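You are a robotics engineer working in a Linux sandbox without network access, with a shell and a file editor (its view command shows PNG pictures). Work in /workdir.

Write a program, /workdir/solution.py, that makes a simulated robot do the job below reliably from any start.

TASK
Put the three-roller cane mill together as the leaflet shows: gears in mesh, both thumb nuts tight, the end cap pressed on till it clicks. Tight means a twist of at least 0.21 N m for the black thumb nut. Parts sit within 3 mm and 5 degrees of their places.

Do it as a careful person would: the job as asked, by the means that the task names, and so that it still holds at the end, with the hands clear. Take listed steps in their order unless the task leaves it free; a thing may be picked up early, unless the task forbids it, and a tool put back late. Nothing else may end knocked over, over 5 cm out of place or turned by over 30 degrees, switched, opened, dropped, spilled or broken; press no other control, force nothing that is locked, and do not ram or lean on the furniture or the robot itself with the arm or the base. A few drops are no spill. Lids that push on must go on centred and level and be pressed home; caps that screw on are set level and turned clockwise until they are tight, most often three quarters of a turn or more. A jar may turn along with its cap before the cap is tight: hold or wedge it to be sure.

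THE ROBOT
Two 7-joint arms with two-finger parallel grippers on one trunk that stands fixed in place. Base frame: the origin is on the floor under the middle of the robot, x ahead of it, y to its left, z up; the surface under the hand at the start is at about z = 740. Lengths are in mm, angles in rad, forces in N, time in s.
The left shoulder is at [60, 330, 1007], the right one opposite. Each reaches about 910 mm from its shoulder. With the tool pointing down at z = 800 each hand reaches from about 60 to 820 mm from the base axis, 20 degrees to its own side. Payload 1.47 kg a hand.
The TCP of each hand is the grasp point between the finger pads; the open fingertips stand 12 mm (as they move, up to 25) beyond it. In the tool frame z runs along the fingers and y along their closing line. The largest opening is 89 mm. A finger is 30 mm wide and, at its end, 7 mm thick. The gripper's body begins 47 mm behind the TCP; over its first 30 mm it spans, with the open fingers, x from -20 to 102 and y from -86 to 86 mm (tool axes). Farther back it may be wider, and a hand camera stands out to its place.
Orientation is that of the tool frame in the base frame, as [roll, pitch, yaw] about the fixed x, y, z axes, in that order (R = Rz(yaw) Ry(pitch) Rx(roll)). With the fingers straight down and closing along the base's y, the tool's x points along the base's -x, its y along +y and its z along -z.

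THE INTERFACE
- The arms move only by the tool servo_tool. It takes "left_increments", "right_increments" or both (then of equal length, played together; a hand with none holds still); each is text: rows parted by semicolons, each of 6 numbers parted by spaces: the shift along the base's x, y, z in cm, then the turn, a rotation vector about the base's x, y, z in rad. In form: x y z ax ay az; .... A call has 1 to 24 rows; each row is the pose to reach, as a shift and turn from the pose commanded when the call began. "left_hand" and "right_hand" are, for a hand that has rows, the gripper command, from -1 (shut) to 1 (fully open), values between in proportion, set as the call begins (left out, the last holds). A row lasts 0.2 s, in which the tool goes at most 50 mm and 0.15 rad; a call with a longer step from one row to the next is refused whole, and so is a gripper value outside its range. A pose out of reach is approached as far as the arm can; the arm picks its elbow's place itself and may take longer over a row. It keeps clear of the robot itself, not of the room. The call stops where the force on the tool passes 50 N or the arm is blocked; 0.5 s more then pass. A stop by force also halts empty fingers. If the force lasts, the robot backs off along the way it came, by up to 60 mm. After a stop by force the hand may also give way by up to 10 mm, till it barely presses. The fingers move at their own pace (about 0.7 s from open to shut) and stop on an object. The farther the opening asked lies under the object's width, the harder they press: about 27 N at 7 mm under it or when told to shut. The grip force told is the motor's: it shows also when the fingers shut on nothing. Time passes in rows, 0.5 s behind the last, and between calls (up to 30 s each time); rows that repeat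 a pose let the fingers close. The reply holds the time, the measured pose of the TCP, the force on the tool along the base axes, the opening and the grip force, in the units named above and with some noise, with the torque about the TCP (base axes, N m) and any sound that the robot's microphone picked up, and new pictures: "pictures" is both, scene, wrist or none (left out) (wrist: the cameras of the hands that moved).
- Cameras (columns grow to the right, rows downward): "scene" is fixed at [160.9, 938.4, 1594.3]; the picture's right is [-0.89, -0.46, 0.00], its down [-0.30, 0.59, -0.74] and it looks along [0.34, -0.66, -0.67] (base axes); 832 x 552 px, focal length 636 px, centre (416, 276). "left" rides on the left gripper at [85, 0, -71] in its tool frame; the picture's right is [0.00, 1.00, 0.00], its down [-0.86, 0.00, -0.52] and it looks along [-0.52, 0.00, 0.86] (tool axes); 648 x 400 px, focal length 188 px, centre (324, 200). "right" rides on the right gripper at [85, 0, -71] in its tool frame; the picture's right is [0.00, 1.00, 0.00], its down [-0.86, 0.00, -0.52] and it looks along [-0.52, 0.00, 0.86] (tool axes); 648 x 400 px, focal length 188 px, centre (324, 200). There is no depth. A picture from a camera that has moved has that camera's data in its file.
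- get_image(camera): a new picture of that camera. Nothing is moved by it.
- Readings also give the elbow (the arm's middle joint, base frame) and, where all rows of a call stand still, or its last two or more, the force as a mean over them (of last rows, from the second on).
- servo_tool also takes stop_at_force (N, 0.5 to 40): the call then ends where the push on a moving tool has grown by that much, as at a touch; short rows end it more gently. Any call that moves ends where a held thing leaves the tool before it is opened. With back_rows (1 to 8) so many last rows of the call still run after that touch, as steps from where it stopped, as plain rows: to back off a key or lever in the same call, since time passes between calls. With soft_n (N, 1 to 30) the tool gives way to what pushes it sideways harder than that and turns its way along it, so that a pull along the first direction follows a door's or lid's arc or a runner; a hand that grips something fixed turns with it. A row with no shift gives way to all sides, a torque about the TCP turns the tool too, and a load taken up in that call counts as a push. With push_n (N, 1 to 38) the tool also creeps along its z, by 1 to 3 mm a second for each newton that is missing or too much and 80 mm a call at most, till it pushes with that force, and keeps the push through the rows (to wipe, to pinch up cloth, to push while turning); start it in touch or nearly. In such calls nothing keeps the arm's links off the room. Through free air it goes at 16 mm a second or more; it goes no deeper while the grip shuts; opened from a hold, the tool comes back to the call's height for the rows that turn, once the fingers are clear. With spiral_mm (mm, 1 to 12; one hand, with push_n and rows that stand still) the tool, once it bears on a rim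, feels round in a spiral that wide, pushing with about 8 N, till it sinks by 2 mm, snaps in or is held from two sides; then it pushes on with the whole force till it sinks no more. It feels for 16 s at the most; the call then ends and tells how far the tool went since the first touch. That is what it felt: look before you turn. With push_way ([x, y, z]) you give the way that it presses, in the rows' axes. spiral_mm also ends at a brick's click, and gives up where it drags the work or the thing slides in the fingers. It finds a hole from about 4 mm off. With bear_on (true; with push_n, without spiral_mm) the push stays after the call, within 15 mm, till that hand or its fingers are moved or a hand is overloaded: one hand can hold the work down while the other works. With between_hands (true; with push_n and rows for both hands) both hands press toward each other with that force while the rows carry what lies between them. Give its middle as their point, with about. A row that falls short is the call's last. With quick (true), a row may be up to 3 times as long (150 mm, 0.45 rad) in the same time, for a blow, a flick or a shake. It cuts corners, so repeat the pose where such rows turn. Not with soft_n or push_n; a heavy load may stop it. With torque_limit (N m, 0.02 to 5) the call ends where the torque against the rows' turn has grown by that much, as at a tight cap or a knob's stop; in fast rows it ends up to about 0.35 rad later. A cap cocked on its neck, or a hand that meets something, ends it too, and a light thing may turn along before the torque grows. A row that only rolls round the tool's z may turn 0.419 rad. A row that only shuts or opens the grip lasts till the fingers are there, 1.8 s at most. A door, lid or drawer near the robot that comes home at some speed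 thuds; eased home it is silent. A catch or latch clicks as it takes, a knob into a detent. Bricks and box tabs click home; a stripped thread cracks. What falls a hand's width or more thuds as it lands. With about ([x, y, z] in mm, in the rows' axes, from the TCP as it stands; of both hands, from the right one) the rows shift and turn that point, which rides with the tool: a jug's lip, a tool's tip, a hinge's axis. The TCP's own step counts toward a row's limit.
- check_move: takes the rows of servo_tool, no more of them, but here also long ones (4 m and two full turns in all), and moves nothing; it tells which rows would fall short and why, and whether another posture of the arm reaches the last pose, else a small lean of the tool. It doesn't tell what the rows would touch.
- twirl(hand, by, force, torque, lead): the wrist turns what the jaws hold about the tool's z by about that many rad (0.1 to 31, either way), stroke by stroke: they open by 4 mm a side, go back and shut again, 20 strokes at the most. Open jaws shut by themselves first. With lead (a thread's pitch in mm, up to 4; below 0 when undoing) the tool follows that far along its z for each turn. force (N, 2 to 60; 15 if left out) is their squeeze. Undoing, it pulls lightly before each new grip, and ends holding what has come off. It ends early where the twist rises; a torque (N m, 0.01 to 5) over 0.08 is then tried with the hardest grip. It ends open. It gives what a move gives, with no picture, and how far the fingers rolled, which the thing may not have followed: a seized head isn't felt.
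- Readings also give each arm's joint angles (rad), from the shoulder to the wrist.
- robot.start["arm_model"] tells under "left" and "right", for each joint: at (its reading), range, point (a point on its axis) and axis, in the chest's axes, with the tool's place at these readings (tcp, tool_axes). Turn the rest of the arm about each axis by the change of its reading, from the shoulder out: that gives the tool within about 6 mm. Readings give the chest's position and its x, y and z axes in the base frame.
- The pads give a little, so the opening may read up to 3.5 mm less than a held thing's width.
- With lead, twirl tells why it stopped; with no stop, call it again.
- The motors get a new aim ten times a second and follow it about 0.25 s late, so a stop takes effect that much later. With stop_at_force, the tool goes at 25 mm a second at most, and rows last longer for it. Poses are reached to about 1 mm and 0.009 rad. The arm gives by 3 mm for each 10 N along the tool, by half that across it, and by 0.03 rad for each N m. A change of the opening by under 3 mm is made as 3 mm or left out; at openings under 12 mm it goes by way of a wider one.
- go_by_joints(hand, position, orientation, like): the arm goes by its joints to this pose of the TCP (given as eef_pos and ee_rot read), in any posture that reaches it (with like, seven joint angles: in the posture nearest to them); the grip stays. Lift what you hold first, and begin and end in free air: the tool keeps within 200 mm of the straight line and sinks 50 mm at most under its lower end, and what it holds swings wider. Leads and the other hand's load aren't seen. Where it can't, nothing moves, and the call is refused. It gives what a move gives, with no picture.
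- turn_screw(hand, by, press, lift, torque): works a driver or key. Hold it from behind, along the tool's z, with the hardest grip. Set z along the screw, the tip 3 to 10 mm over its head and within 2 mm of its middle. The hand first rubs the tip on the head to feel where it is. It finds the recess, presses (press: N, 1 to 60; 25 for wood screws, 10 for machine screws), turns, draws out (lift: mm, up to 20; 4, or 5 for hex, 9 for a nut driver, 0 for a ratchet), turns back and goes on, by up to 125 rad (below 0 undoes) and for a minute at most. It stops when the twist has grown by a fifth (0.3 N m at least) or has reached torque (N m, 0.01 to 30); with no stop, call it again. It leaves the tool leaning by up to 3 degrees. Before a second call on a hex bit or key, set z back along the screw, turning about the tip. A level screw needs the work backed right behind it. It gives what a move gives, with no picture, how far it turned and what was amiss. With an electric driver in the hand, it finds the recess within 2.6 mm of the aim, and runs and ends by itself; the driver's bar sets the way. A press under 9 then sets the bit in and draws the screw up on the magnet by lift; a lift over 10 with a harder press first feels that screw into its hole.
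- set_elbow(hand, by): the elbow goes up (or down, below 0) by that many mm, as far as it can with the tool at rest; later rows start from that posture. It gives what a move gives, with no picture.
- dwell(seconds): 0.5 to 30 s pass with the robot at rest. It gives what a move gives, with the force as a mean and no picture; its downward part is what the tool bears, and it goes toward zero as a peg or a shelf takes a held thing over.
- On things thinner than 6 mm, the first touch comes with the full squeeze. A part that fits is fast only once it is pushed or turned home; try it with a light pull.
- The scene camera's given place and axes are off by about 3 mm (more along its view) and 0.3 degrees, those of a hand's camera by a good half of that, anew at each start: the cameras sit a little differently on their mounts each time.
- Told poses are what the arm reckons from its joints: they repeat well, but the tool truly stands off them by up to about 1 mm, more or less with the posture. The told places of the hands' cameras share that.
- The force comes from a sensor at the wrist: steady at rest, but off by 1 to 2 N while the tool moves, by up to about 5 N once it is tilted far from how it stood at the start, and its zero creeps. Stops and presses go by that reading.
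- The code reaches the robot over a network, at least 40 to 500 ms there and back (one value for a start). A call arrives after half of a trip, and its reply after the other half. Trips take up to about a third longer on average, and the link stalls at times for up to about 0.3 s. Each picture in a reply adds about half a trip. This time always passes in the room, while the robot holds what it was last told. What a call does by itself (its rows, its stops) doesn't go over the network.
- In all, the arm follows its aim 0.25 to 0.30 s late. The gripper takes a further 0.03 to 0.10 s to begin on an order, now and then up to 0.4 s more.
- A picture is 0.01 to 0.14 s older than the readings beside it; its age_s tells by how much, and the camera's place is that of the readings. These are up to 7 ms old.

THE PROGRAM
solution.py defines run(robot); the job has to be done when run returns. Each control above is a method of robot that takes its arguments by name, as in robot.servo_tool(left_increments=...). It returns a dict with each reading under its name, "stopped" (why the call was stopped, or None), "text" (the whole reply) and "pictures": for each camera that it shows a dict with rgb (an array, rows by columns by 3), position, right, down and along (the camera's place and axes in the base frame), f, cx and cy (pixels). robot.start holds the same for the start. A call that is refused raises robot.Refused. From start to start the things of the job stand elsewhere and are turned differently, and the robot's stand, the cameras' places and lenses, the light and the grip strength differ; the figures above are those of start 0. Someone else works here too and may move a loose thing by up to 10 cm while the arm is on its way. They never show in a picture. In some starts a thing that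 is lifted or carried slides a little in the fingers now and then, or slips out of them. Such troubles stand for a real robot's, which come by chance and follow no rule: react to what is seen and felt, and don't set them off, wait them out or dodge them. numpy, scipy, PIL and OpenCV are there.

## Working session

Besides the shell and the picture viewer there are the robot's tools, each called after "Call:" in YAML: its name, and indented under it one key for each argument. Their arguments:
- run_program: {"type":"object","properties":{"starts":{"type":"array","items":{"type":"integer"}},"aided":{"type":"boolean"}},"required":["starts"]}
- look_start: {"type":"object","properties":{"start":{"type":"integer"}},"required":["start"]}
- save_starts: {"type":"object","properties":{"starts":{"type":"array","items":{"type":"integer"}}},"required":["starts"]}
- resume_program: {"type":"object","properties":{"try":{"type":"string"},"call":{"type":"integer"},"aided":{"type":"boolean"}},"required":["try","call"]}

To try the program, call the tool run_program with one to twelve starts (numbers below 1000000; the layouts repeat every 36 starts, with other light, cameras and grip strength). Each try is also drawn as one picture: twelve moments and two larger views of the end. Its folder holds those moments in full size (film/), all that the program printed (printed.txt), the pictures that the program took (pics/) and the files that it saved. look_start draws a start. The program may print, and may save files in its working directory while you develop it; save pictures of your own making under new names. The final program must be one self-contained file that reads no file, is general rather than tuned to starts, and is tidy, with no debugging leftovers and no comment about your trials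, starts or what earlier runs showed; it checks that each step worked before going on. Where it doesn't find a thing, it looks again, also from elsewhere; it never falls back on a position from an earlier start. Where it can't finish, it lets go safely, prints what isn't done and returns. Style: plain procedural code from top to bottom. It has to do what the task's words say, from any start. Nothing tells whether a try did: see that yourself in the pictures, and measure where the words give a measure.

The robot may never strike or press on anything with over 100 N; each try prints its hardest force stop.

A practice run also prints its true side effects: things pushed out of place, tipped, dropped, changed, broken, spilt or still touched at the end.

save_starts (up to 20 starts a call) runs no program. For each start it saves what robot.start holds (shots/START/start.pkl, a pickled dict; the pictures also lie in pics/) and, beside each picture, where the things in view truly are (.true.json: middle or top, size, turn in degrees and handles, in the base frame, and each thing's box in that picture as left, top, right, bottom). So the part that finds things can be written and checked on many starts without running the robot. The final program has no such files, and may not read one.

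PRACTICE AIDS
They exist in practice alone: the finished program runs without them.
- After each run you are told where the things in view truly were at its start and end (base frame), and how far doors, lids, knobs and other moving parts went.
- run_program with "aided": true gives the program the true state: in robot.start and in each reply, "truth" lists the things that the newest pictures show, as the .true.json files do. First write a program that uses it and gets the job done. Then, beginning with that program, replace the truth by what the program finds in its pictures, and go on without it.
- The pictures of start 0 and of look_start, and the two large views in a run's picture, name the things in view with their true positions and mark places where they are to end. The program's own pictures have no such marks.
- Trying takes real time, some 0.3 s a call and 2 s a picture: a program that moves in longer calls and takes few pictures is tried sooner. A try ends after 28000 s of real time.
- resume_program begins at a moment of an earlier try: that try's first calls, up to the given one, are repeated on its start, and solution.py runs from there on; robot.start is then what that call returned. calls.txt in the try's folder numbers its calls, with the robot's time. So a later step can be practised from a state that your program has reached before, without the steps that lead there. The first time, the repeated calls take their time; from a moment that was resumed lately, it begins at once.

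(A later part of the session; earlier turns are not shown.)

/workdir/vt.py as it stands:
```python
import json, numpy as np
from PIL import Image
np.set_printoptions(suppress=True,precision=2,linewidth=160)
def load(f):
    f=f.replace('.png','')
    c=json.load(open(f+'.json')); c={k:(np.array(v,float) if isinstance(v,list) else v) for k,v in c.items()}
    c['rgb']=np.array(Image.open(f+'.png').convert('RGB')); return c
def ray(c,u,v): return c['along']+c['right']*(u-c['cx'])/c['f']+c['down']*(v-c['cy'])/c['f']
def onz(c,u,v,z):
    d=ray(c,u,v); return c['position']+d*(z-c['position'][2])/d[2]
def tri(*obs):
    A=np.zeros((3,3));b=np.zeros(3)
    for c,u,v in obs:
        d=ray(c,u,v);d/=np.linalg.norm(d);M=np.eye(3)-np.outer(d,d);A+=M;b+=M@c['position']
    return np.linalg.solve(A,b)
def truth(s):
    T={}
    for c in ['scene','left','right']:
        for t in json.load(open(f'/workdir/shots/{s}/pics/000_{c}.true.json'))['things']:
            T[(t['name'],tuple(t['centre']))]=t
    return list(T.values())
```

View /workdir/v/m.png

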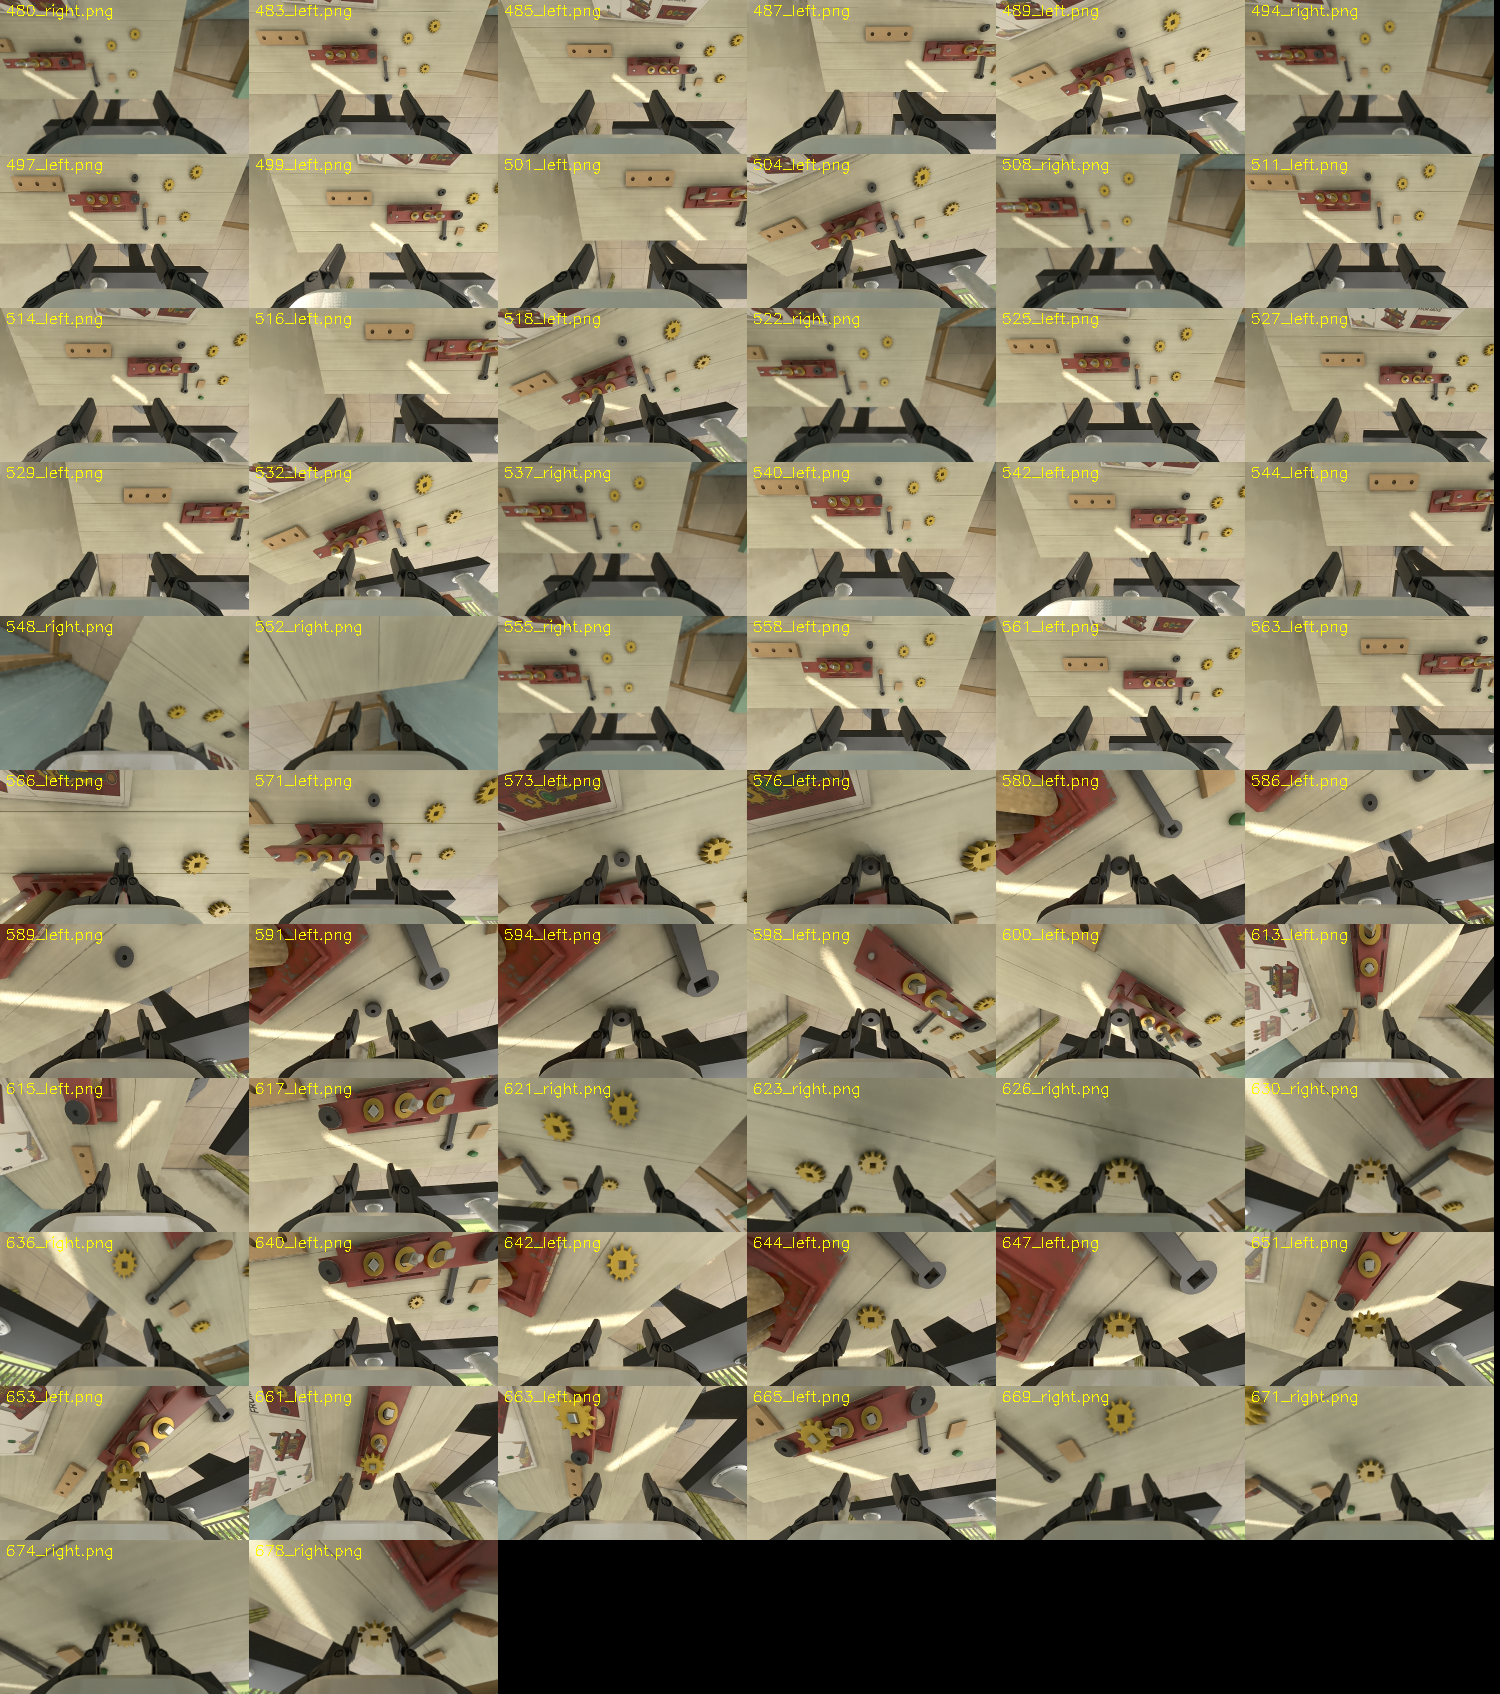

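```bash
cd /workdir; ls; ls shots | sort -n | tr '\n' ' '; echo; cat sub.py | head -60; wc -l src/*.py; sed -n 1130,1360p solution.py
```

```text
build.sh
chaos_data.py
dev.py
drops.py
gfit.py
lg
lib0.py
lib1.py
lr
mont.py
one.py
pics
py
resume.py
runs
shots
smoke.py
solution.py
src
start0
sub.py
t.py
tchaos.py
tfind.py
theld.py
tperch.py
tplan.py
v
vt.py
0 1 2 3 4 5 6 7 8 9 10 11 12 13 14 15 16 17 18 19 20 21 22 23 24 25 26 27 28 29 30 31 32 33 34 35 
def sub(f,a,b):
    import glob
    f=glob.glob(f'/workdir/src/{f}*')[0]
    s=open(f).read(); assert s.count(a)==1,(f,a,s.count(a)); open(f,'w').write(s.replace(a,b))
def between(f, a, b, new):
    import glob
    p=glob.glob(f'/workdir/src/{f}*')[0]; s=open(p).read()
    assert s.count(a)>=1,(f,a)
    i=s.index(a); j=s.index(b,i) if b else len(s)
    open(p,'w').write(s[:i]+new+s[j:])
    20 src/00_head.py
    38 src/05_dev.py
   163 src/10_geom.py
   105 src/15_shapes.py
   136 src/20_vision.py
    69 src/30_hand.py
   322 src/40_find.py
   262 src/50_move.py
   291 src/60_plan.py
   232 src/70_look.py
   466 src/80_job.py
  2104 total
    """A part's pose, and those turned about its axis, or end for end, that are as good."""
    return [pose @ end @ frame(turn=UP * a)
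            for end in ends for a in np.arange(0, 2 * np.pi - 0.01, period or np.pi / 12)]


def poses_of(thing):
    return alike(thing['pose'], SHAPES[thing['kind']]['period'], SHAPES[thing['kind']]['ends'])


def room_maps(heights):
    return [grown(heights, margin) for margin in (1.5, 4.5, 9, 15)]


def rate(hand, poses, points, rooms, lift):
    """The cost of each tool pose, from its room among the heights and the arm's ease; inf if it can't be."""
    poses, costs = np.array(poses), np.full(len(poses), np.inf)
    above = poses.copy()
    above[:, 2, 3] += lift
    fit = np.flatnonzero((spare_reach(hand, poses) > 0) & (spare_reach(hand, above) > 0)
                         & (poses[:, 2, 2] < -0.35) & (np.abs(poses[:, 2, 1]) < 0.3))
    if len(fit):
        fit = fit[clearance(points, poses[fit], rooms[0]) > -0.5]
    if len(fit):
        joints, reached = solve_joints(hand, poses[fit])
        roll, now = joints[:, 6], NOW['reading'][hand + '_joint angles'][6]
        room = sum(clearance(points, poses[fit], heights) > -0.5 for heights in rooms[1:])
        costs[fit] = (np.array([9, 3, 1, 0])[room] + 0.2 * np.abs(roll - now) + np.maximum(0, np.abs(roll) - 2)
                      + 0.7 * np.abs(joints[:, 4]) + 3 * np.maximum(0, joints[:, 3] - 2.7)
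                      + 20 * np.abs(poses[fit, 2, 1]) + np.maximum(0, 1 - spare_reach(hand, above[fit]) / 12))
        costs[fit[~reached | (np.abs(roll) > 2.75)]] = np.inf
    return costs


def costs_of(hand, hold, poses, rooms, lift=50, points=np.zeros((0, 3))):
    """The cost of each of a part's poses for a hand with that hold."""
    if 'cloud' not in hold:
        hold['cloud'] = hand_cloud(hold['width'] + SPARE_OPENING)
    return rate(hand, np.array(poses) @ inv(hold['grip']), np.vstack([hold['cloud'], points]), rooms, lift)


def cheapest(costs, poses):
    return costs.min(), poses[costs.argmin()]


def best_pick(hand, hold, thing, rooms):
    return cheapest(costs_of(hand, hold, poses_of(thing), rooms), poses_of(thing))


def seats_for(kind, x):
    """The poses in which a part is in its place on the bed."""
    yaw = np.pi / 12 if kind == 'gear' and x else 0.0
    return alike(the_bed()['pose'] @ upright(x, 0, SEAT_HEIGHTS[kind], yaw), min(SHAPES[kind]['period'], np.pi))


def roller_under(seat):
    return min((thing for thing in THINGS if thing['kind'] in SQUARES), key=lambda t: norm((t['pose'] - seat)[:2, 3]))


def on_square(seat):
    """The pose above a seat in which a gear or the crank has just slipped onto its roller's square."""
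    roller = roller_under(seat)
    top = apply(roller['pose'], SQUARES[roller['kind']]['lines'][0][0])[2]
    return upright(*seat[:2, 3], top - 9, yaw_of(seat) + wrap(yaw_of(roller['pose']) - yaw_of(seat), np.pi / 2))


def best_seat(hand, hold, kind, x, heights):
    """The cost of fitting a part so held at x, and its pose there. A nut is held aslant only where it has to be."""
    if x is None or not hold['seats'] or (kind == 'nut' and hold is not HOLDS[kind][0] and any(
            best_seat(one, HOLDS[kind][0], kind, x, heights)[0] < np.inf for one in {hand, builder()})):
        return np.inf, None
    seats, heights = seats_for(kind, x), heights.copy()
    heights[cells_of(apply(seats[0], cloud([cylinder(hold['width'] / 2, 0, 0)], 1.0)))] = 0
    rooms = room_maps(heights)
    lift = max(mate_height(seats[0]) + 15, mate_height(seats[0], 45)) - seats[0][2, 3]
    costs = costs_of(hand, hold, seats, rooms, lift)
    if kind in ('gear', 'nut'):
        turned_seats = [on_square(seat) if kind == 'gear' else seat @ frame(turn=-UP * STROKE) for seat in seats]
        costs = np.maximum(costs, costs_of(hand, hold, turned_seats, rooms, 25))
    if kind == 'crank':
        costs += [6 * (seat[:3, 0] @ CRANK_WAY < 0) for seat in seats]
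    return cheapest(costs, seats)


def mate_height(seat, within=9):
    """The height of what stands on the bed at a seat."""
    return TABLE + grown(height_map(*loose()), within)[cells_of(seat[:3, 3])]


def builder():
    """The hand nearest to the mill."""
    return min(HANDS, key=lambda hand: norm(ARMS[hand]['shoulder'] - the_bed()['pose'][:3, 3]))


def handiest(place):
    """The hand that looks at a place most easily."""
    return min(HANDS, key=lambda hand: abs(norm((ARMS[hand]['shoulder'] - place)[:2]) - 450))


def landings(hold, kind):
    """The poses about the origin in which a part so held can be put down, the most upright first."""
    shape, result = SHAPES[kind], []
    for turn in LANDINGS[kind]:
        pose = resting(shape['cloud'], turn)
        pose = shifted(pose, -apply(pose, shape['middle']) * [1, 1, 0])
        at = pose @ inv(hold['grip'])
        if (at[2, 2] < -0.35 and abs(at[2, 1]) < 0.1
                and apply(at, hand_cloud(hold['width'] + SPARE_OPENING))[:, 2].min() > 0):
            result.append(pose)
    return sorted(result, key=lean_of)


def onward_costs(kind, poses, rooms):
    """The cost of taking a part again at each of like poses, in a hold that gets it a stage further."""
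    left = quarter_turns(poses[0])
    holds = [hold for hold in HOLDS[kind] if any(quarter_turns(pose) < left for pose in landings(hold, kind))]
    costs = np.full(len(poses), np.inf)
    for hold in holds or HOLDS[kind][:1]:
        for spin in (0, np.pi)[:1 + (SHAPES[kind]['period'] < 4)]:
            costs = np.minimum(costs, costs_of(builder(), hold, np.array(poses) @ frame(turn=UP * spin), rooms))
    return costs


def clear_spots(hand, radius, heights):
    """Places on the table, apart from each other, that have room and are handy for this hand and the builder."""
    room, inside = depth_in(heights == 0)[::2, ::2], NOW['table'][::2, ::2]
    near, far = (norm((PLAN - ARMS[h]['shoulder'])[..., :2], axis=2) for h in (builder(), hand))
    worth = (np.minimum(room, 90) - np.maximum(0, near - 600) - np.maximum(0, 400 - near) - np.maximum(0, far - 600) / 4
             - norm(PLAN - tool(hand)[:3, 3], axis=2) / 20)
    worth[(inside < min(radius, 70) + 20) | (near > 660) | (room < 40)] = -np.inf
    spots = []
    while len(spots) < 14 and worth.max() > -np.inf:
        spots.append(PLAN[np.unravel_index(worth.argmax(), worth.shape)])
        worth[norm(PLAN - spots[-1], axis=2) < 55] = -np.inf
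    return spots


def best_spot(hand, hold, kind, heights, limit=np.inf):
    """Where and how a hand best puts a part down, to be taken again: the cost from there on, and the pose."""
    shape, rooms, best = SHAPES[kind], room_maps(heights), (limit, None)
    spots = clear_spots(hand, shape['radius'], heights)
    for landing in landings(hold, kind):
        aslant = 0 < quarter_turns(landing) * abs(lean_of(landing) - np.pi / 2) < 1
        least = REGRIP * (1 + 2 * quarter_turns(landing)) + aslant
        points = apply(hold['grip'], shape['cloud'][::3] + 2 * landing[2, :3])
        for spot in spots:
            if best[0] < least + 3:
                break
            poses = [pose @ landing for pose in alike(frame(spot), 0)]
            costs = least + costs_of(hand, hold, poses, rooms, 50, points)
            if costs.min() < best[0] and (quarter_turns(landing) or shape['period'] > 2):
                costs += onward_costs(kind, poses, rooms)
            best = min(best, cheapest(costs, poses), key=lambda b: b[0])
    return best if best[1] is not None else (np.inf, None)


def choose_hold(thing, x, hands=HANDS, limit=np.inf):
    """The hand and hold that best get a thing to its seat at x, or else to a spot on the way: cost, hand, hold."""
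    best, heights = (limit, None, None), height_map(thing)
    rooms = room_maps(heights)
    for hold in sorted(HOLDS[thing['kind']], key=lambda h: h['cost']):
        for hand in hands:
            cost = hold['cost'] + (hand != builder()) + 2 * hold['failures'][hand]
            if cost < best[0]:
                cost += best_pick(hand, hold, thing, rooms)[0]
            if cost < best[0]:
                onward = best_seat(hand, hold, thing['kind'], x, heights)[0]
                if REGRIP < min(onward, best[0] - cost):
                    onward = min(onward, best_spot(hand, hold, thing['kind'], heights, best[0] - cost)[0])
                best = min(best, (cost + onward, hand, hold), key=lambda b: b[0])
    return best


def in_the_way(thing, x):
    """A loose part that can be put elsewhere and without which a thing can be taken; or None."""
    points = apply(thing['pose'], SHAPES[thing['kind']]['cloud'][::5])
    for other in loose():
        if (other is not thing and other['kind'] in HOLDS
                and distance(SHAPES[other['kind']]['solids'], other['pose'], points).min() < 70):
            forget(other)
            frees = choose_hold(thing, x)[0] < np.inf
            THINGS.append(other)
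            if frees and choose_hold(other, None)[0] < np.inf:
                return other
    return None


def free_slides(thing):
    """The shifts by which a thing can slide over the table and meet nothing; one that rolls goes along its axis."""
    points = apply(thing['pose'], SHAPES[thing['kind']]['cloud'][::3])
    taken, middle, slides = grown(height_map(thing), 4) > 0, points.mean(0), []
    rolls = quarter_turns(thing['pose']) == 1 and not SHAPES[thing['kind']]['period']
    angles = np.arctan2(*thing['pose'][1::-1, 2]) + np.array([0, np.pi]) if rolls else np.arange(0, 6.2, np.pi / 8)
    for by in (length * heading(angle) for length in (15, 30, 45, 65, 90) for angle in angles):
        met = [taken[cells_of(points + by * k)].sum() for k in np.linspace(0, 1, 7)]
        stays_on = NOW['table'][cells_of(middle + by)] >= min(20, NOW['table'][cells_of(middle)])
        if max(met) == met[0] and not met[-1] and stays_on:
            slides.append(by)
    return slides


def best_press(thing, by):
    """How shut fingertips best bear on the middle of a thing all through a slide: cost, hand and pose."""
    shape, rooms = SHAPES[thing['kind']], room_maps(height_map())
    points, middle = apply(thing['pose'], shape['cloud']), marks_of(shape, thing['pose'])[0][1].mean(0)
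    middle[2] = points[norm((points - middle)[:, :2], axis=1) < 18, 2].max() + 2
    poses = [frame(middle + UP * 15 * np.sin(tilt), hand_turn(yaw, tilt)) @ frame(-UP * finger_reach(0))
             for tilt in TILTS[:3] for yaw in np.arange(0, 6.2, np.pi / 12)]
    leans, presses = 8 * np.array([np.pi - lean_of(pose) for pose in poses]), []
    for hand in HANDS:
        ends = rate(hand, [shifted(pose, by) for pose in poses], hand_cloud(0), room_maps(height_map(thing)), 30)
        cost, pose = cheapest(np.maximum(rate(hand, poses, hand_cloud(0), rooms, 30), ends) + leans, poses)
        presses.append((cost, hand, pose))
    return min(presses, key=lambda press: press[0])


def best_slide(thing):
    """The shift that best gets a thing to where it can be taken, or else toward the builder's easy reach; or None."""
    rooms, best = room_maps(height_map(thing)), (np.inf, None)
    for by in free_slides(thing):
        moved = dict(thing, pose=shifted(thing['pose'], by))
        cost = 40 + abs(norm((moved['pose'][:3, 3] - ARMS[builder()]['shoulder'])[:2]) - 500) / 10
        for hold in HOLDS[thing['kind']]:
            if landings(hold, thing['kind']) and hold['cost'] < min(cost, best[0]):
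                cost = min(cost, *(hold['cost'] + 4 * (hand != builder()) + best_pick(hand, hold, moved, rooms)[0]
                                   for hand in HANDS))
        if cost + norm(by) / 30 < best[0]:
            best = min(best, (cost + norm(by) / 30 + best_press(thing, by)[0], by), key=lambda b: b[0])
    return best[1]


# ---------------------------------------------------------------- keeping track of things
```

Call:
save_starts:
  starts: [101,109]

```text
shots/101: start.pkl, pics/000_scene.true.json, pics/000_right.true.json, pics/000_left.true.json
shots/109: start.pkl, pics/000_scene.true.json, pics/000_right.true.json, pics/000_left.true.json
```

```bash
cd /workdir; cat tplan.py; cat smoke.py | head -50; ./py - <<'E'
from dev import *
for s in (29,101):
    print(s)
    for t in truth(s): print('  ',t['name'],t['centre'],t['yaw'],t['tilt'])
E
sed -n 1470,1672p solution.py
```

```text
from dev import *
KIND['wooden roller holder']='rack'
def layout(s):
    st=setup(s); NOW['reading']=st; THINGS.clear()
    for t in true_things(s):
        k=t['kind']; p=t['pose']
        if p is None: 
            sh=SHAPES[k]; p=frame(t['centre'],UP*(t['yaw']+np.pi/2))@frame(turn=LYING)@frame(-sh['middle'])
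        THINGS.append(dict(kind=k,pose=p))
    V=[hand_view(h,st['pictures'][h],st) for h in HANDS]
    for k in SHAPES:
        if lacking(k): find(k,V)
    NOW['table']=table_extent(); bed=the_bed(); bed['pose']=nearest(alike(bed['pose'],np.pi),upright(0,0,0,-np.pi/2))
def dry(s):
    out=[]
    for step in STEPS:
        for _ in range(8):
            if not open_seats(step): break
            wanted=dict(open_seats(step)[::-1]); cost,thing=np.inf,None
            for one in sorted(loose(), key=lambda t: quarter_turns(t['pose'])):
                plan = choose_hold(one, wanted[one['kind']], limit=cost) if one['kind'] in wanted else (np.inf,)
                if plan[0] < cost: cost, hand, hold, thing = *plan, one
            c=[t for t in loose() if t['kind'] in wanted]
            if thing is None and c and _<3:
                o=in_the_way(c[0],wanted[c[0]['kind']])
                if o:
                    _,h,ho=choose_hold(o,None); forget(o); o['pose']=best_spot(h,ho,o['kind'],height_map())[1]; THINGS.append(o); out.append('CLEAR %s for %s'%(o['kind'],c[0]['kind'])); continue
                t0=time.time(); by=best_slide(c[0]); out.append('SLIDE %s %s %.0fs'%(c[0]['kind'],fmt(by),time.time()-t0))
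                if by is not None: c[0]['pose']=shifted(c[0]['pose'],by); continue
            if thing is None:
                k,x=list(wanted.items())[0]; out.append('NO-%s%d'%(k,x)); c=[t for t in loose() if t['kind']==k]
                if c: forget(c[0])
                seat=seats_for(k,x)[0]
            else:
                k=thing['kind']; x=wanted[k]; forget(thing); c,seat=best_seat(hand,hold,k,x,height_map())
                if c==np.inf:
                    p=best_spot(hand,hold,k,height_map())[1]; THINGS.append(dict(kind=k,pose=p)); out.append('(%s %s %.0f)'%(k,hand[0],cost))
                    if _==7: out.append('LOOP')
                    continue
                if cost>5: out.append('%s %s %.0f'%(k,hand[0],cost))
            THINGS.append(dict(kind=k,pose=seat,seat=inv(the_bed()['pose'])@seat))
    return out
if __name__=='__main__':
  for s in map(int,sys.argv[1:]):
    t0=time.time(); layout(s); miss_=[k for k in SHAPES if lacking(k)]; b=the_bed()['pose']
    far=max(norm((apply(b,[x,0,0])-ARMS[builder()]['shoulder'])[:2]) for x in STUDS)
    print(s,fmt(b)[:14],'%.0f'%np.degrees(yaw_of(b)),builder()[0],'far %.0f'%far,'unseen',miss_,' '.join(dry(s)),'%.0fs'%(time.time()-t0),flush=True)
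# runs solution.py against a mock robot that moves exactly and shows the survey pictures of an earlier run
import os,sys,pickle,runpy,glob,numpy as np,cv2,shutil
os.environ['OMP_NUM_THREADS']='1'
from scipy.spatial.transform import Rotation as R
from vt import load
class Robot:
    class Refused(Exception): pass
    def __init__(s):
        s.start=pickle.load(open('/workdir/shots/11/start.pkl','rb')); s.r={k:v for k,v in s.start.items() if k!='pictures'}|{'text':'','stopped':None}; s.n=0
        s.pics=[p for p in sorted(glob.glob('/workdir/runs/019_start11/pics/*.png'),key=lambda p:int(p.split('/')[-1].split('_')[0])) if '/000_' not in p and 'scene' not in p][:4]
    def servo_tool(s,**a):
        s.r=dict(s.r,stopped='touch' if 'stop_at_force' in a and a['stop_at_force']<5.5 else None)
        for h in ('left','right'):
            if h+'_increments' in a:
                row=np.array(a[h+'_increments'].split(';')[-1].split(),float)
                s.r[h+'_eef_pos']=list(np.array(s.r[h+'_eef_pos'])+10*row[:3]); s.r[h+'_ee_rot']=list((R.from_rotvec(row[3:])*R.from_euler('xyz',s.r[h+'_ee_rot'])).as_euler('xyz'))
            if h+'_hand' in a: s.r[h+'_opening']=(a[h+'_hand']+1)*44.4
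        return s.r
    def get_image(s,camera):
        s.n+=1
        return {'pictures':{camera:load(s.pics[s.n-1]) if s.n<=4 else s.start['pictures'][camera]}}
    def go_by_joints(s,**a): return s.r
shutil.rmtree('/tmp/smoke',ignore_errors=True); os.makedirs('/tmp/smoke'); os.chdir('/tmp/smoke')
src=open('/workdir/solution.py').read().replace('PATIENCE = 16','PATIENCE = 2'); g={}
exec(compile(src,'solution.py','exec'),g); g['run'](Robot())
29
   red mill bed [631.0, 216.0, 798.0] -89.0 0
   pale short roller [625.0, 655.0, 799.0] 86.0 0
   brass bush [770.0, 228.0, 751.0] -9.0 0
   yellow gear [557.0, -191.0, 746.0] 161.0 0
   dark long roller [770.0, 446.0, 810.0] -160.0 0
   brass bush [520.0, 613.0, 751.0] -156.0 0
   yellow gear [709.0, -77.0, 746.0] 6.0 0
   pale short roller [594.0, 531.0, 799.0] 141.0 0
   brass bush [822.0, 572.0, 751.0] 150.0 0
   yellow gear [761.0, -196.0, 746.0] 102.0 0
   aluminium pillar [447.0, 316.0, 777.0] 121.0 0
   aluminium pillar [454.0, 550.0, 777.0] 61.0 0
   red bridge plate [540.0, 288.0, 747.0] -90.0 0
   mill crank [555.0, 28.0, 767.0] 8.0 5
   black thumb nut [736.0, 90.0, 747.0] -31.0 0
   black thumb nut [652.0, -177.0, 747.0] 1.0 0
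101
   red mill bed [631.0, 216.0, 798.0] -89.0 0
   pale short roller [625.0, 655.0, 799.0] 86.0 0
   brass bush [770.0, 227.0, 751.0] -9.0 0
   yellow gear [557.0, -191.0, 746.0] 161.0 0
   dark long roller [770.0, 446.0, 810.0] -160.0 0
   brass bush [520.0, 613.0, 751.0] -156.0 0
   yellow gear [709.0, -77.0, 746.0] 6.0 0
   pale short roller [594.0, 530.0, 799.0] 141.0 0
   brass bush [823.0, 572.0, 751.0] 150.0 0
   yellow gear [761.0, -196.0, 746.0] 102.0 0
   aluminium pillar [447.0, 316.0, 777.0] 121.0 0
   aluminium pillar [454.0, 550.0, 777.0] 61.0 0
   red bridge plate [540.0, 288.0, 747.0] -90.0 0
   mill crank [555.0, 28.0, 767.0] 8.0 5
   black thumb nut [736.0, 90.0, 747.0] -31.0 0
   black thumb nut [652.0, -177.0, 747.0] 1.0 0
    for thing in fitted():
        shape, firm = SHAPES[thing['kind']], thing['kind'] not in ('gear', 'crank')
        solids += [dict(solid, mid=apply(thing['seat'], solid['mid']), edged=solid['edged'] and firm)
                   for solid in shape['solids']]
        lines += [apply(thing['seat'], line) for line in shape['lines'] if firm]
    return dict(SHAPES['bed'], solids=solids, lines=lines, radius=200)


def move_mill(pose):
    the_bed()['pose'] = pose
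    for thing in fitted():
        thing['pose'] = pose @ thing['seat']


def fit_mill(views):
    """Measures where the mill stands; it is sought farther afield only if it isn't plainly where it was."""
    shape, others = mill_shape(), [(SHAPES[thing['kind']], thing['pose']) for thing in loose()]
    before, best = the_bed()['pose'], (0.25, None)
    for reach, step, swing in ((4.5, 1.5, 0.016), (18, 2, 0.1), (108, 4, 0.25)):
        pose, _ = search(shape, shifted(before, UP * (TABLE - before[2, 3])), views[-2:],
                         shift_grid(steps(reach, step), steps(reach, step)), np.outer(steps(swing, step / 110), UP),
                         others, spacing=1.5 * step)
        pose, _ = refine(shape, pose, views, [3, 3, 0.3, 0, 0, 0.02], others)
        best = max(best, (edge_scores(shape, pose, views, [pose], others)[0], pose), key=lambda b: b[0])
        if best[0] > 0.47:
            break
    if best[1] is None:
        raise RuntimeError('the mill does not look as it should')
    move_mill(best[1])


def fit_square(roller, views):
    """Measures how a fitted roller's square is turned. Returns how far it stands off its place."""
    shape, others = SQUARES[roller['kind']], bodies(roller)
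    views = [view for view in views if seen(view, apply(roller['pose'], ring(4, shape['top'])), others).all()]
    if not views:
        return np.zeros(3)
    pose, _ = search(shape, roller['pose'], views, shift_grid(steps(2, 0.5), steps(2, 0.5)),
                     np.outer(steps(np.pi / 4, 0.05), UP), others, spacing=1.5)
    pose, _ = refine(shape, pose, views, [0.5, 0.5, 0.2, 0, 0, 0.05], others, reaches=(1, 1))
    roller['seat'] = upright(*roller['seat'][:3, 3], yaw_of(pose) - yaw_of(the_bed()['pose']))
    roller['pose'] = the_bed()['pose'] @ roller['seat']
    return (pose - roller['pose'])[:3, 3] * [1, 1, 0]


def fit_held(hand, view):
    """Measures how a part sits in the fingers: sideways when it is freshly gripped, later how it has slid and swung.

    Returns False if it has swung too far for that.
    """
    held, view = ARMS[hand]['held'], dict(view, hand=view['hand'][:1])
    fresh = 'gripped' not in held
    shape, before, others = SHAPES[held['kind']], view['tool'] @ held.get('gripped', held['grip']), bodies()
    axes = rot(UP * np.arctan2(-view['tool'][0, 1], view['tool'][1, 1]))
    swings = not fresh and (shape['radius'] > 45 or shape['tall'])
    slides = shift_grid([0], [0], np.arange(-18 if shape['tall'] else -10, 1.1, 0.5))
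    pose, _ = search(shape, before, [view], shift_grid(steps(4, 0.5), [0], axes=axes) if fresh else slides,
                     np.outer(steps(0.02 * swings, 0.01), axes[:, 1]), others, apply(view['tool'], UP * 14))
    spread = [2, 0.4, 0.1] if fresh else [0.6 if swings else 0.15, 0.3, 3]
    spread += [0.004, 0.03 if swings else 0.004, 0.05 * (0 < shape['period'] != np.pi)]
    pose, _ = refine(shape, pose, [view], spread, others, axes, before if fresh else None, (1.5, 1.5, 1, 1))
    score = edge_scores(shape, pose, [view], [pose], others)[0]
    held['grip'] = inv(view['tool']) @ pose
    if fresh:
        held.update(gripped=held['grip'], score=score)
    return not swings or score > min(0.32, 0.62 * held['score'])


def seems_seated(thing, view):
    """Whether a view shows a fitted part down in its seat."""
    shape, others = SHAPES[thing['kind']], bodies(thing)
    pose, _ = search(shape, thing['pose'], [view], shift_grid([0], [0], np.arange(-2, 16, 0.5)), others=others)
    spread = [0.2, 0.2, 2, 0, 0, 0.03 * (shape['period'] > 0)]
    pose, _ = refine(shape, pose, [view], spread, others, reaches=(1.5, 1, 1))
    return (pose - thing['pose'])[2, 3] < 9 and likeness(shape, pose, [view], others) > 0.22


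def is_seated(hand, thing):
    """Looks at a fitted part from several sides, till two views have shown it in its seat."""
    turn, top = tool(hand)[:3, :3], np.r_[middle_of(thing)[:2], top_of(thing)]
    votes = int(seems_seated(thing, look(hand)))
    for aside in (70, -70, 0):
        votes += seems_seated(thing, look_from_above(hand, top + aside * turn[:, 1], 120, turn))
        if votes == 2:
            return True
    return False


def first_free(hand, poses, opening=None):
    """The first of the poses that a hand can take up in free air."""
    points = np.vstack([laden_cloud(hand), hand_cloud(opening or gap(hand))])
    heights = grown(height_map(), 18) if ARMS[hand]['held'] else wary_heights()
    joints, reached = solve_joints(hand, poses)
    fit = (clearance(points, poses, heights) > 15) & reached & (np.abs(joints[:, 6]) < 2.9)
    if not fit.any():
        raise RuntimeError('the %s hand gets no view' % hand)
    return poses[fit.argmax()]


def look_from_above(hand, target, height, turn=None, opening=None):
    """A picture with the camera over a target, about height above it, and if it can be with the hand so turned."""
    turns = [hand_turn(outward(hand, target) + aside) for aside in (0, 1.6, -1.6, 2.6)]
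    poses = [frame(target + UP * height - one @ ARMS[hand]['mount'][:3, 3], one)
             for one in (turns if turn is None else [turn, *turns])]
    poses = [raised(hand, pose, pose[2, 3] + up) for pose in poses for up in range(0, 300, 15)]
    travel(hand, first_free(hand, poses, opening), opening)
    return look(hand)


# ---------------------------------------------------------------- handling parts

def nearest(poses, pose):
    return max(poses, key=lambda one: np.trace(one[:3, :3].T @ pose[:3, :3]))


def rule_out(thing, why):
    """Drops a find that has come to nothing, so that others go first from now on."""
    forget(thing)
    NOW['missed'].append(thing)
    raise RuntimeError('the %s %s' % (thing['kind'], why))


def moved_lengthwise(shape, pose, view, others):
    """Whether a long thing that lies fits a view better at another place along its own length."""
    along = pose[:3, 0] if shape['period'] else pose[:3, 2]
    if shape['radius'] < 40 or abs(along[2]) > 0.5:
        return False
    fits = [settle(shape, shifted(pose, by * along), [view], others, 7, 0.05) for by in steps(100, 14)]
    rival = max(likeness(shape, fit, [view], others) for fit in fits if norm((fit - pose)[:3, 3]) > 9)
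    return rival > likeness(shape, pose, [view], others) + 0.03


def locate(thing, views, reach, swing):
    """Fits a loose thing in close views; the last of them has to show it.

    Which way up a squat part rests is judged anew, unless more views than these have told it before.
    """
    shape, others = SHAPES[thing['kind']], bodies(thing)
    pose = settle(shape, thing['pose'], views, others, reach, swing)
    if shape['squat'] and 'perched' not in thing and len(views) >= thing.get('looks', 1):
        pose, thing['looks'] = identify(shape, pose, views, others), len(views)
    if (likeness(shape, pose, views[-1:], others) < 0.6 * LEAST_LIKENESS[thing['kind']]
            or moved_lengthwise(shape, pose, views[-1], others)):
        rule_out(thing, 'is not where it was')
    thing['pose'] = pose


def inspect(hand, thing, place, turn=None, opening=None):
    """Looks at a loose thing from above a place on it, and at its neighbours. Returns the view."""
    view = look_from_above(hand, np.r_[place[:2], top_of(thing)], 140, turn, opening)
    locate(thing, [view], 9, 0.15)
    review(view)
    return view


def close_on(hand, hold, thing, view):
    """Brings the fingers round a thing, after a second look from just above it, and shuts them."""
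    thing['pose'] = best_pick(hand, hold, thing, room_maps(height_map(thing)))[1]
    grasp, width = thing['pose'] @ inv(hold['grip']), hold['width']
    rise = min(50, top_of(thing) + 12 - apply(grasp, hand_cloud(width))[:, 2].min())
    move_in(hand, shifted(grasp, UP * rise), width + SPARE_OPENING)
    locate(thing, [view, look(hand)], 0, 0)
    thing['pose'] = nearest(poses_of(thing), grasp @ hold['grip'])
    if lean_of(inv(thing['pose']) @ grasp @ hold['grip']) > 0.25:
        raise RuntimeError('the %s lies otherwise than it seemed' % thing['kind'])
    grasp = thing['pose'] @ inv(hold['grip'])
    if follow(hand, [shifted(grasp, UP * rise), grasp], 4, stop_at_force=6):
        if (tool(hand) - grasp)[2, 3] > 2.5:
            raise RuntimeError('the fingers met something beside the %s' % thing['kind'])
        grasp = shifted(tool(hand), UP)
    follow(hand, [grasp] * 2, opening=width - 9)
    if abs(gap(hand) - width) > 4:
        follow(hand, [grasp] * 2, opening=width + SPARE_OPENING)
        raise RuntimeError('the fingers missed the %s' % thing['kind'])


def pick(hand, hold, thing, x):
    """Looks closely at a thing and takes it up. A hold that fails counts as dearer from then on."""
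    grasp = best_pick(hand, hold, thing, room_maps(height_map(thing)))[1] @ inv(hold['grip'])
    place = grasp[:3, 3] if thing['kind'] == 'crank' else middle_of(thing)
    turn = hand_turn(yaw_of(grasp), np.clip(np.arcsin(grasp[2, 0]), 0, 0.7))
    view = inspect(hand, thing, place, turn, hold['width'] + SPARE_OPENING)
    hold = choose_hold(thing, x, [hand])[2]
    if hold is None:
        raise RuntimeError('the %s hand finds no hold on the %s' % (hand, thing['kind']))
    try:
        close_on(hand, hold, thing, view)
    except RuntimeError:
        hold['failures'][hand] += 1
        NOW['missed'].append(dict(thing))
        raise
    forget(thing)
    grip = inv(tool(hand)) @ thing['pose']
    grip[1, 3] = hold['grip'][1, 3]
    ARMS[hand]['held'] = dict(kind=thing['kind'], hold=hold, width=hold['width'], grip=grip)
    fit_held(hand, look(hand))
    if follow(hand, [shifted(tool(hand), UP * 12)], 6):
        raise RuntimeError('the %s does not come up' % thing['kind'])


def move_in(hand, goal, opening=None):
    """Goes to a pose close to things: straight if that is clear, else over them."""
    points, start = laden_cloud(hand), tool(hand)
```

```bash
cd /workdir; sed -n 1895,2018p solution.py
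```

```text
    if kind == 'nut' and not (twirl_tight(hand) if lean_of(tool(hand)) > 3 else wind_tight(hand, thing, width)):
        NOW['faults'].append('a thumb nut does not get tight')
    if kind == 'gear':
        roller_under(seat)['seat'][:3, :3] = thing['seat'][:3, :3]
    move_mill(the_bed()['pose'])
    withdraw(hand, width)
    if not is_seated(hand, thing):
        forget(thing)
        raise RuntimeError('the %s is not seen in its seat' % kind)


def take_on(hand, hold, thing, x):
    """Picks a thing up, and fits it at x if the hold allows; else it is put down where it is handier."""
    make_way(hand)
    pick(hand, hold, thing, x)
    if best_seat(hand, ARMS[hand]['held']['hold'], thing['kind'], x, height_map())[0] < np.inf:
        fit_part(hand, thing['kind'], x)
    else:
        set_down(hand)


def make_reachable(thing, x):
    """Looks closely at a thing that seems to offer no hold. If so, a neighbour is moved or the thing slid out."""
    hand = handiest(middle_of(thing))
    make_way(hand)
    inspect(hand, thing, middle_of(thing), None, 60)
    if choose_hold(thing, x)[0] == np.inf:
        other = in_the_way(thing, x)
        if other:
            take_on(*choose_hold(other, None)[1:], other, None)
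        else:
            slide_out(thing)


def advance(step):
    """Takes the handiest of the parts that a step still needs, and fits it or puts it where that can be done.

    One that has fallen onto other things is first put on the table. One that the fingers keep missing is studied
    from all sides, and later slid aside.
    """
    wanted = dict(open_seats(step)[::-1])
    if 'gear' in wanted:
        seat = seats_for('gear', wanted['gear'])[0]
        make_way(builder())
        views = [look_from_above(builder(), seat[:3, 3], 130)]
        fit_mill(views)
        fit_square(roller_under(seat), views)
    spares = sorted((one for one in loose() if one['kind'] in wanted), key=lambda one: quarter_turns(one['pose']))
    if not spares:
        raise RuntimeError('no %s is found' % ' or '.join(wanted))
    perched = [one for one in spares if 'perched' in one]
    if perched:
        spares, wanted = perched, dict.fromkeys(wanted)
    cost, hand, hold, thing = np.inf, None, None, None
    for one in spares:
        later = 6 * (one['kind'] == 'pale roller')  # the dark roller goes in more easily before its neighbours
        plan = choose_hold(one, wanted[one['kind']], limit=cost - later)
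        if plan[2]:
            cost, hand, hold, thing = plan[0] + later, plan[1], plan[2], one
    if thing is None:
        make_reachable(spares[0], wanted[spares[0]['kind']])
    elif times_missed(thing['kind'], thing['pose']) % 6 in (2, 5):
        remedy = reconsider if times_missed(thing['kind'], thing['pose']) % 6 == 2 else slide_out
        NOW['missed'].append(dict(thing))
        remedy(thing)
    else:
        take_on(hand, hold, thing, wanted[thing['kind']])


def recover():
    """Gets the hands free and clear; a part that is still held is put down."""
    for hand in HANDS:
        held = ARMS[hand]['held']
        if not holding(hand) and (held or NOW['reading'][hand + '_gripper_force'] > 5):
            ARMS[hand]['held'] = None
            follow(hand, [tool(hand)] * 2, opening=gap(hand) + 20)
        if tool(hand)[2, 3] < 980:
            stuck = follow(hand, [raised(hand, tool(hand), tool(hand)[2, 3] + 30)], 5, stop_at_force=12)
            if stuck and holding(hand):
                hand_over(hand)
                withdraw(hand, held['width'])
        if holding(hand):
            make_way(hand)
            set_down(hand)


def assemble(views):
    """Works through the leaflet's steps. After a mishap it looks all over; it gives up when it gets no further."""
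    tries, lost = 0, True
    while next_step() and tries < PATIENCE and not NOW['faults']:
        done = len(fitted())
        try:
            if lost:
                recover()
                survey(views)
                lost = False
            advance(next_step())
        except (RuntimeError, ValueError, NOW['robot'].Refused) as trouble:
            print('Trying again:', trouble)
            lost = True
        tries, views = 0 if len(fitted()) > done else tries + 1, []


def finish():
    """Takes the hands clear, and tells what is left undone."""
    for _ in range(3):
        try:
            recover()
            for hand in HANDS:
                park(hand)
            break
        except (RuntimeError, ValueError, NOW['robot'].Refused) as trouble:
            print('While taking the hands clear:', trouble)
    undone = NOW['faults'] + ['a %s is not fitted' % kind for step in STEPS for kind, _ in open_seats(step)]
    print('Not done: %s.' % '; '.join(undone) if undone else 'The mill is together.')


def run(robot):
    NOW.update(robot=robot, reading=robot.start, missed=[], faults=[], surveys=0)
    for hand in HANDS:
        learn_arm(hand, robot.start)
        calibrate(hand, robot.start['pictures'][hand], robot.start)
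    assemble([hand_view(hand, robot.start['pictures'][hand], robot.start) for hand in HANDS])
    finish()
```

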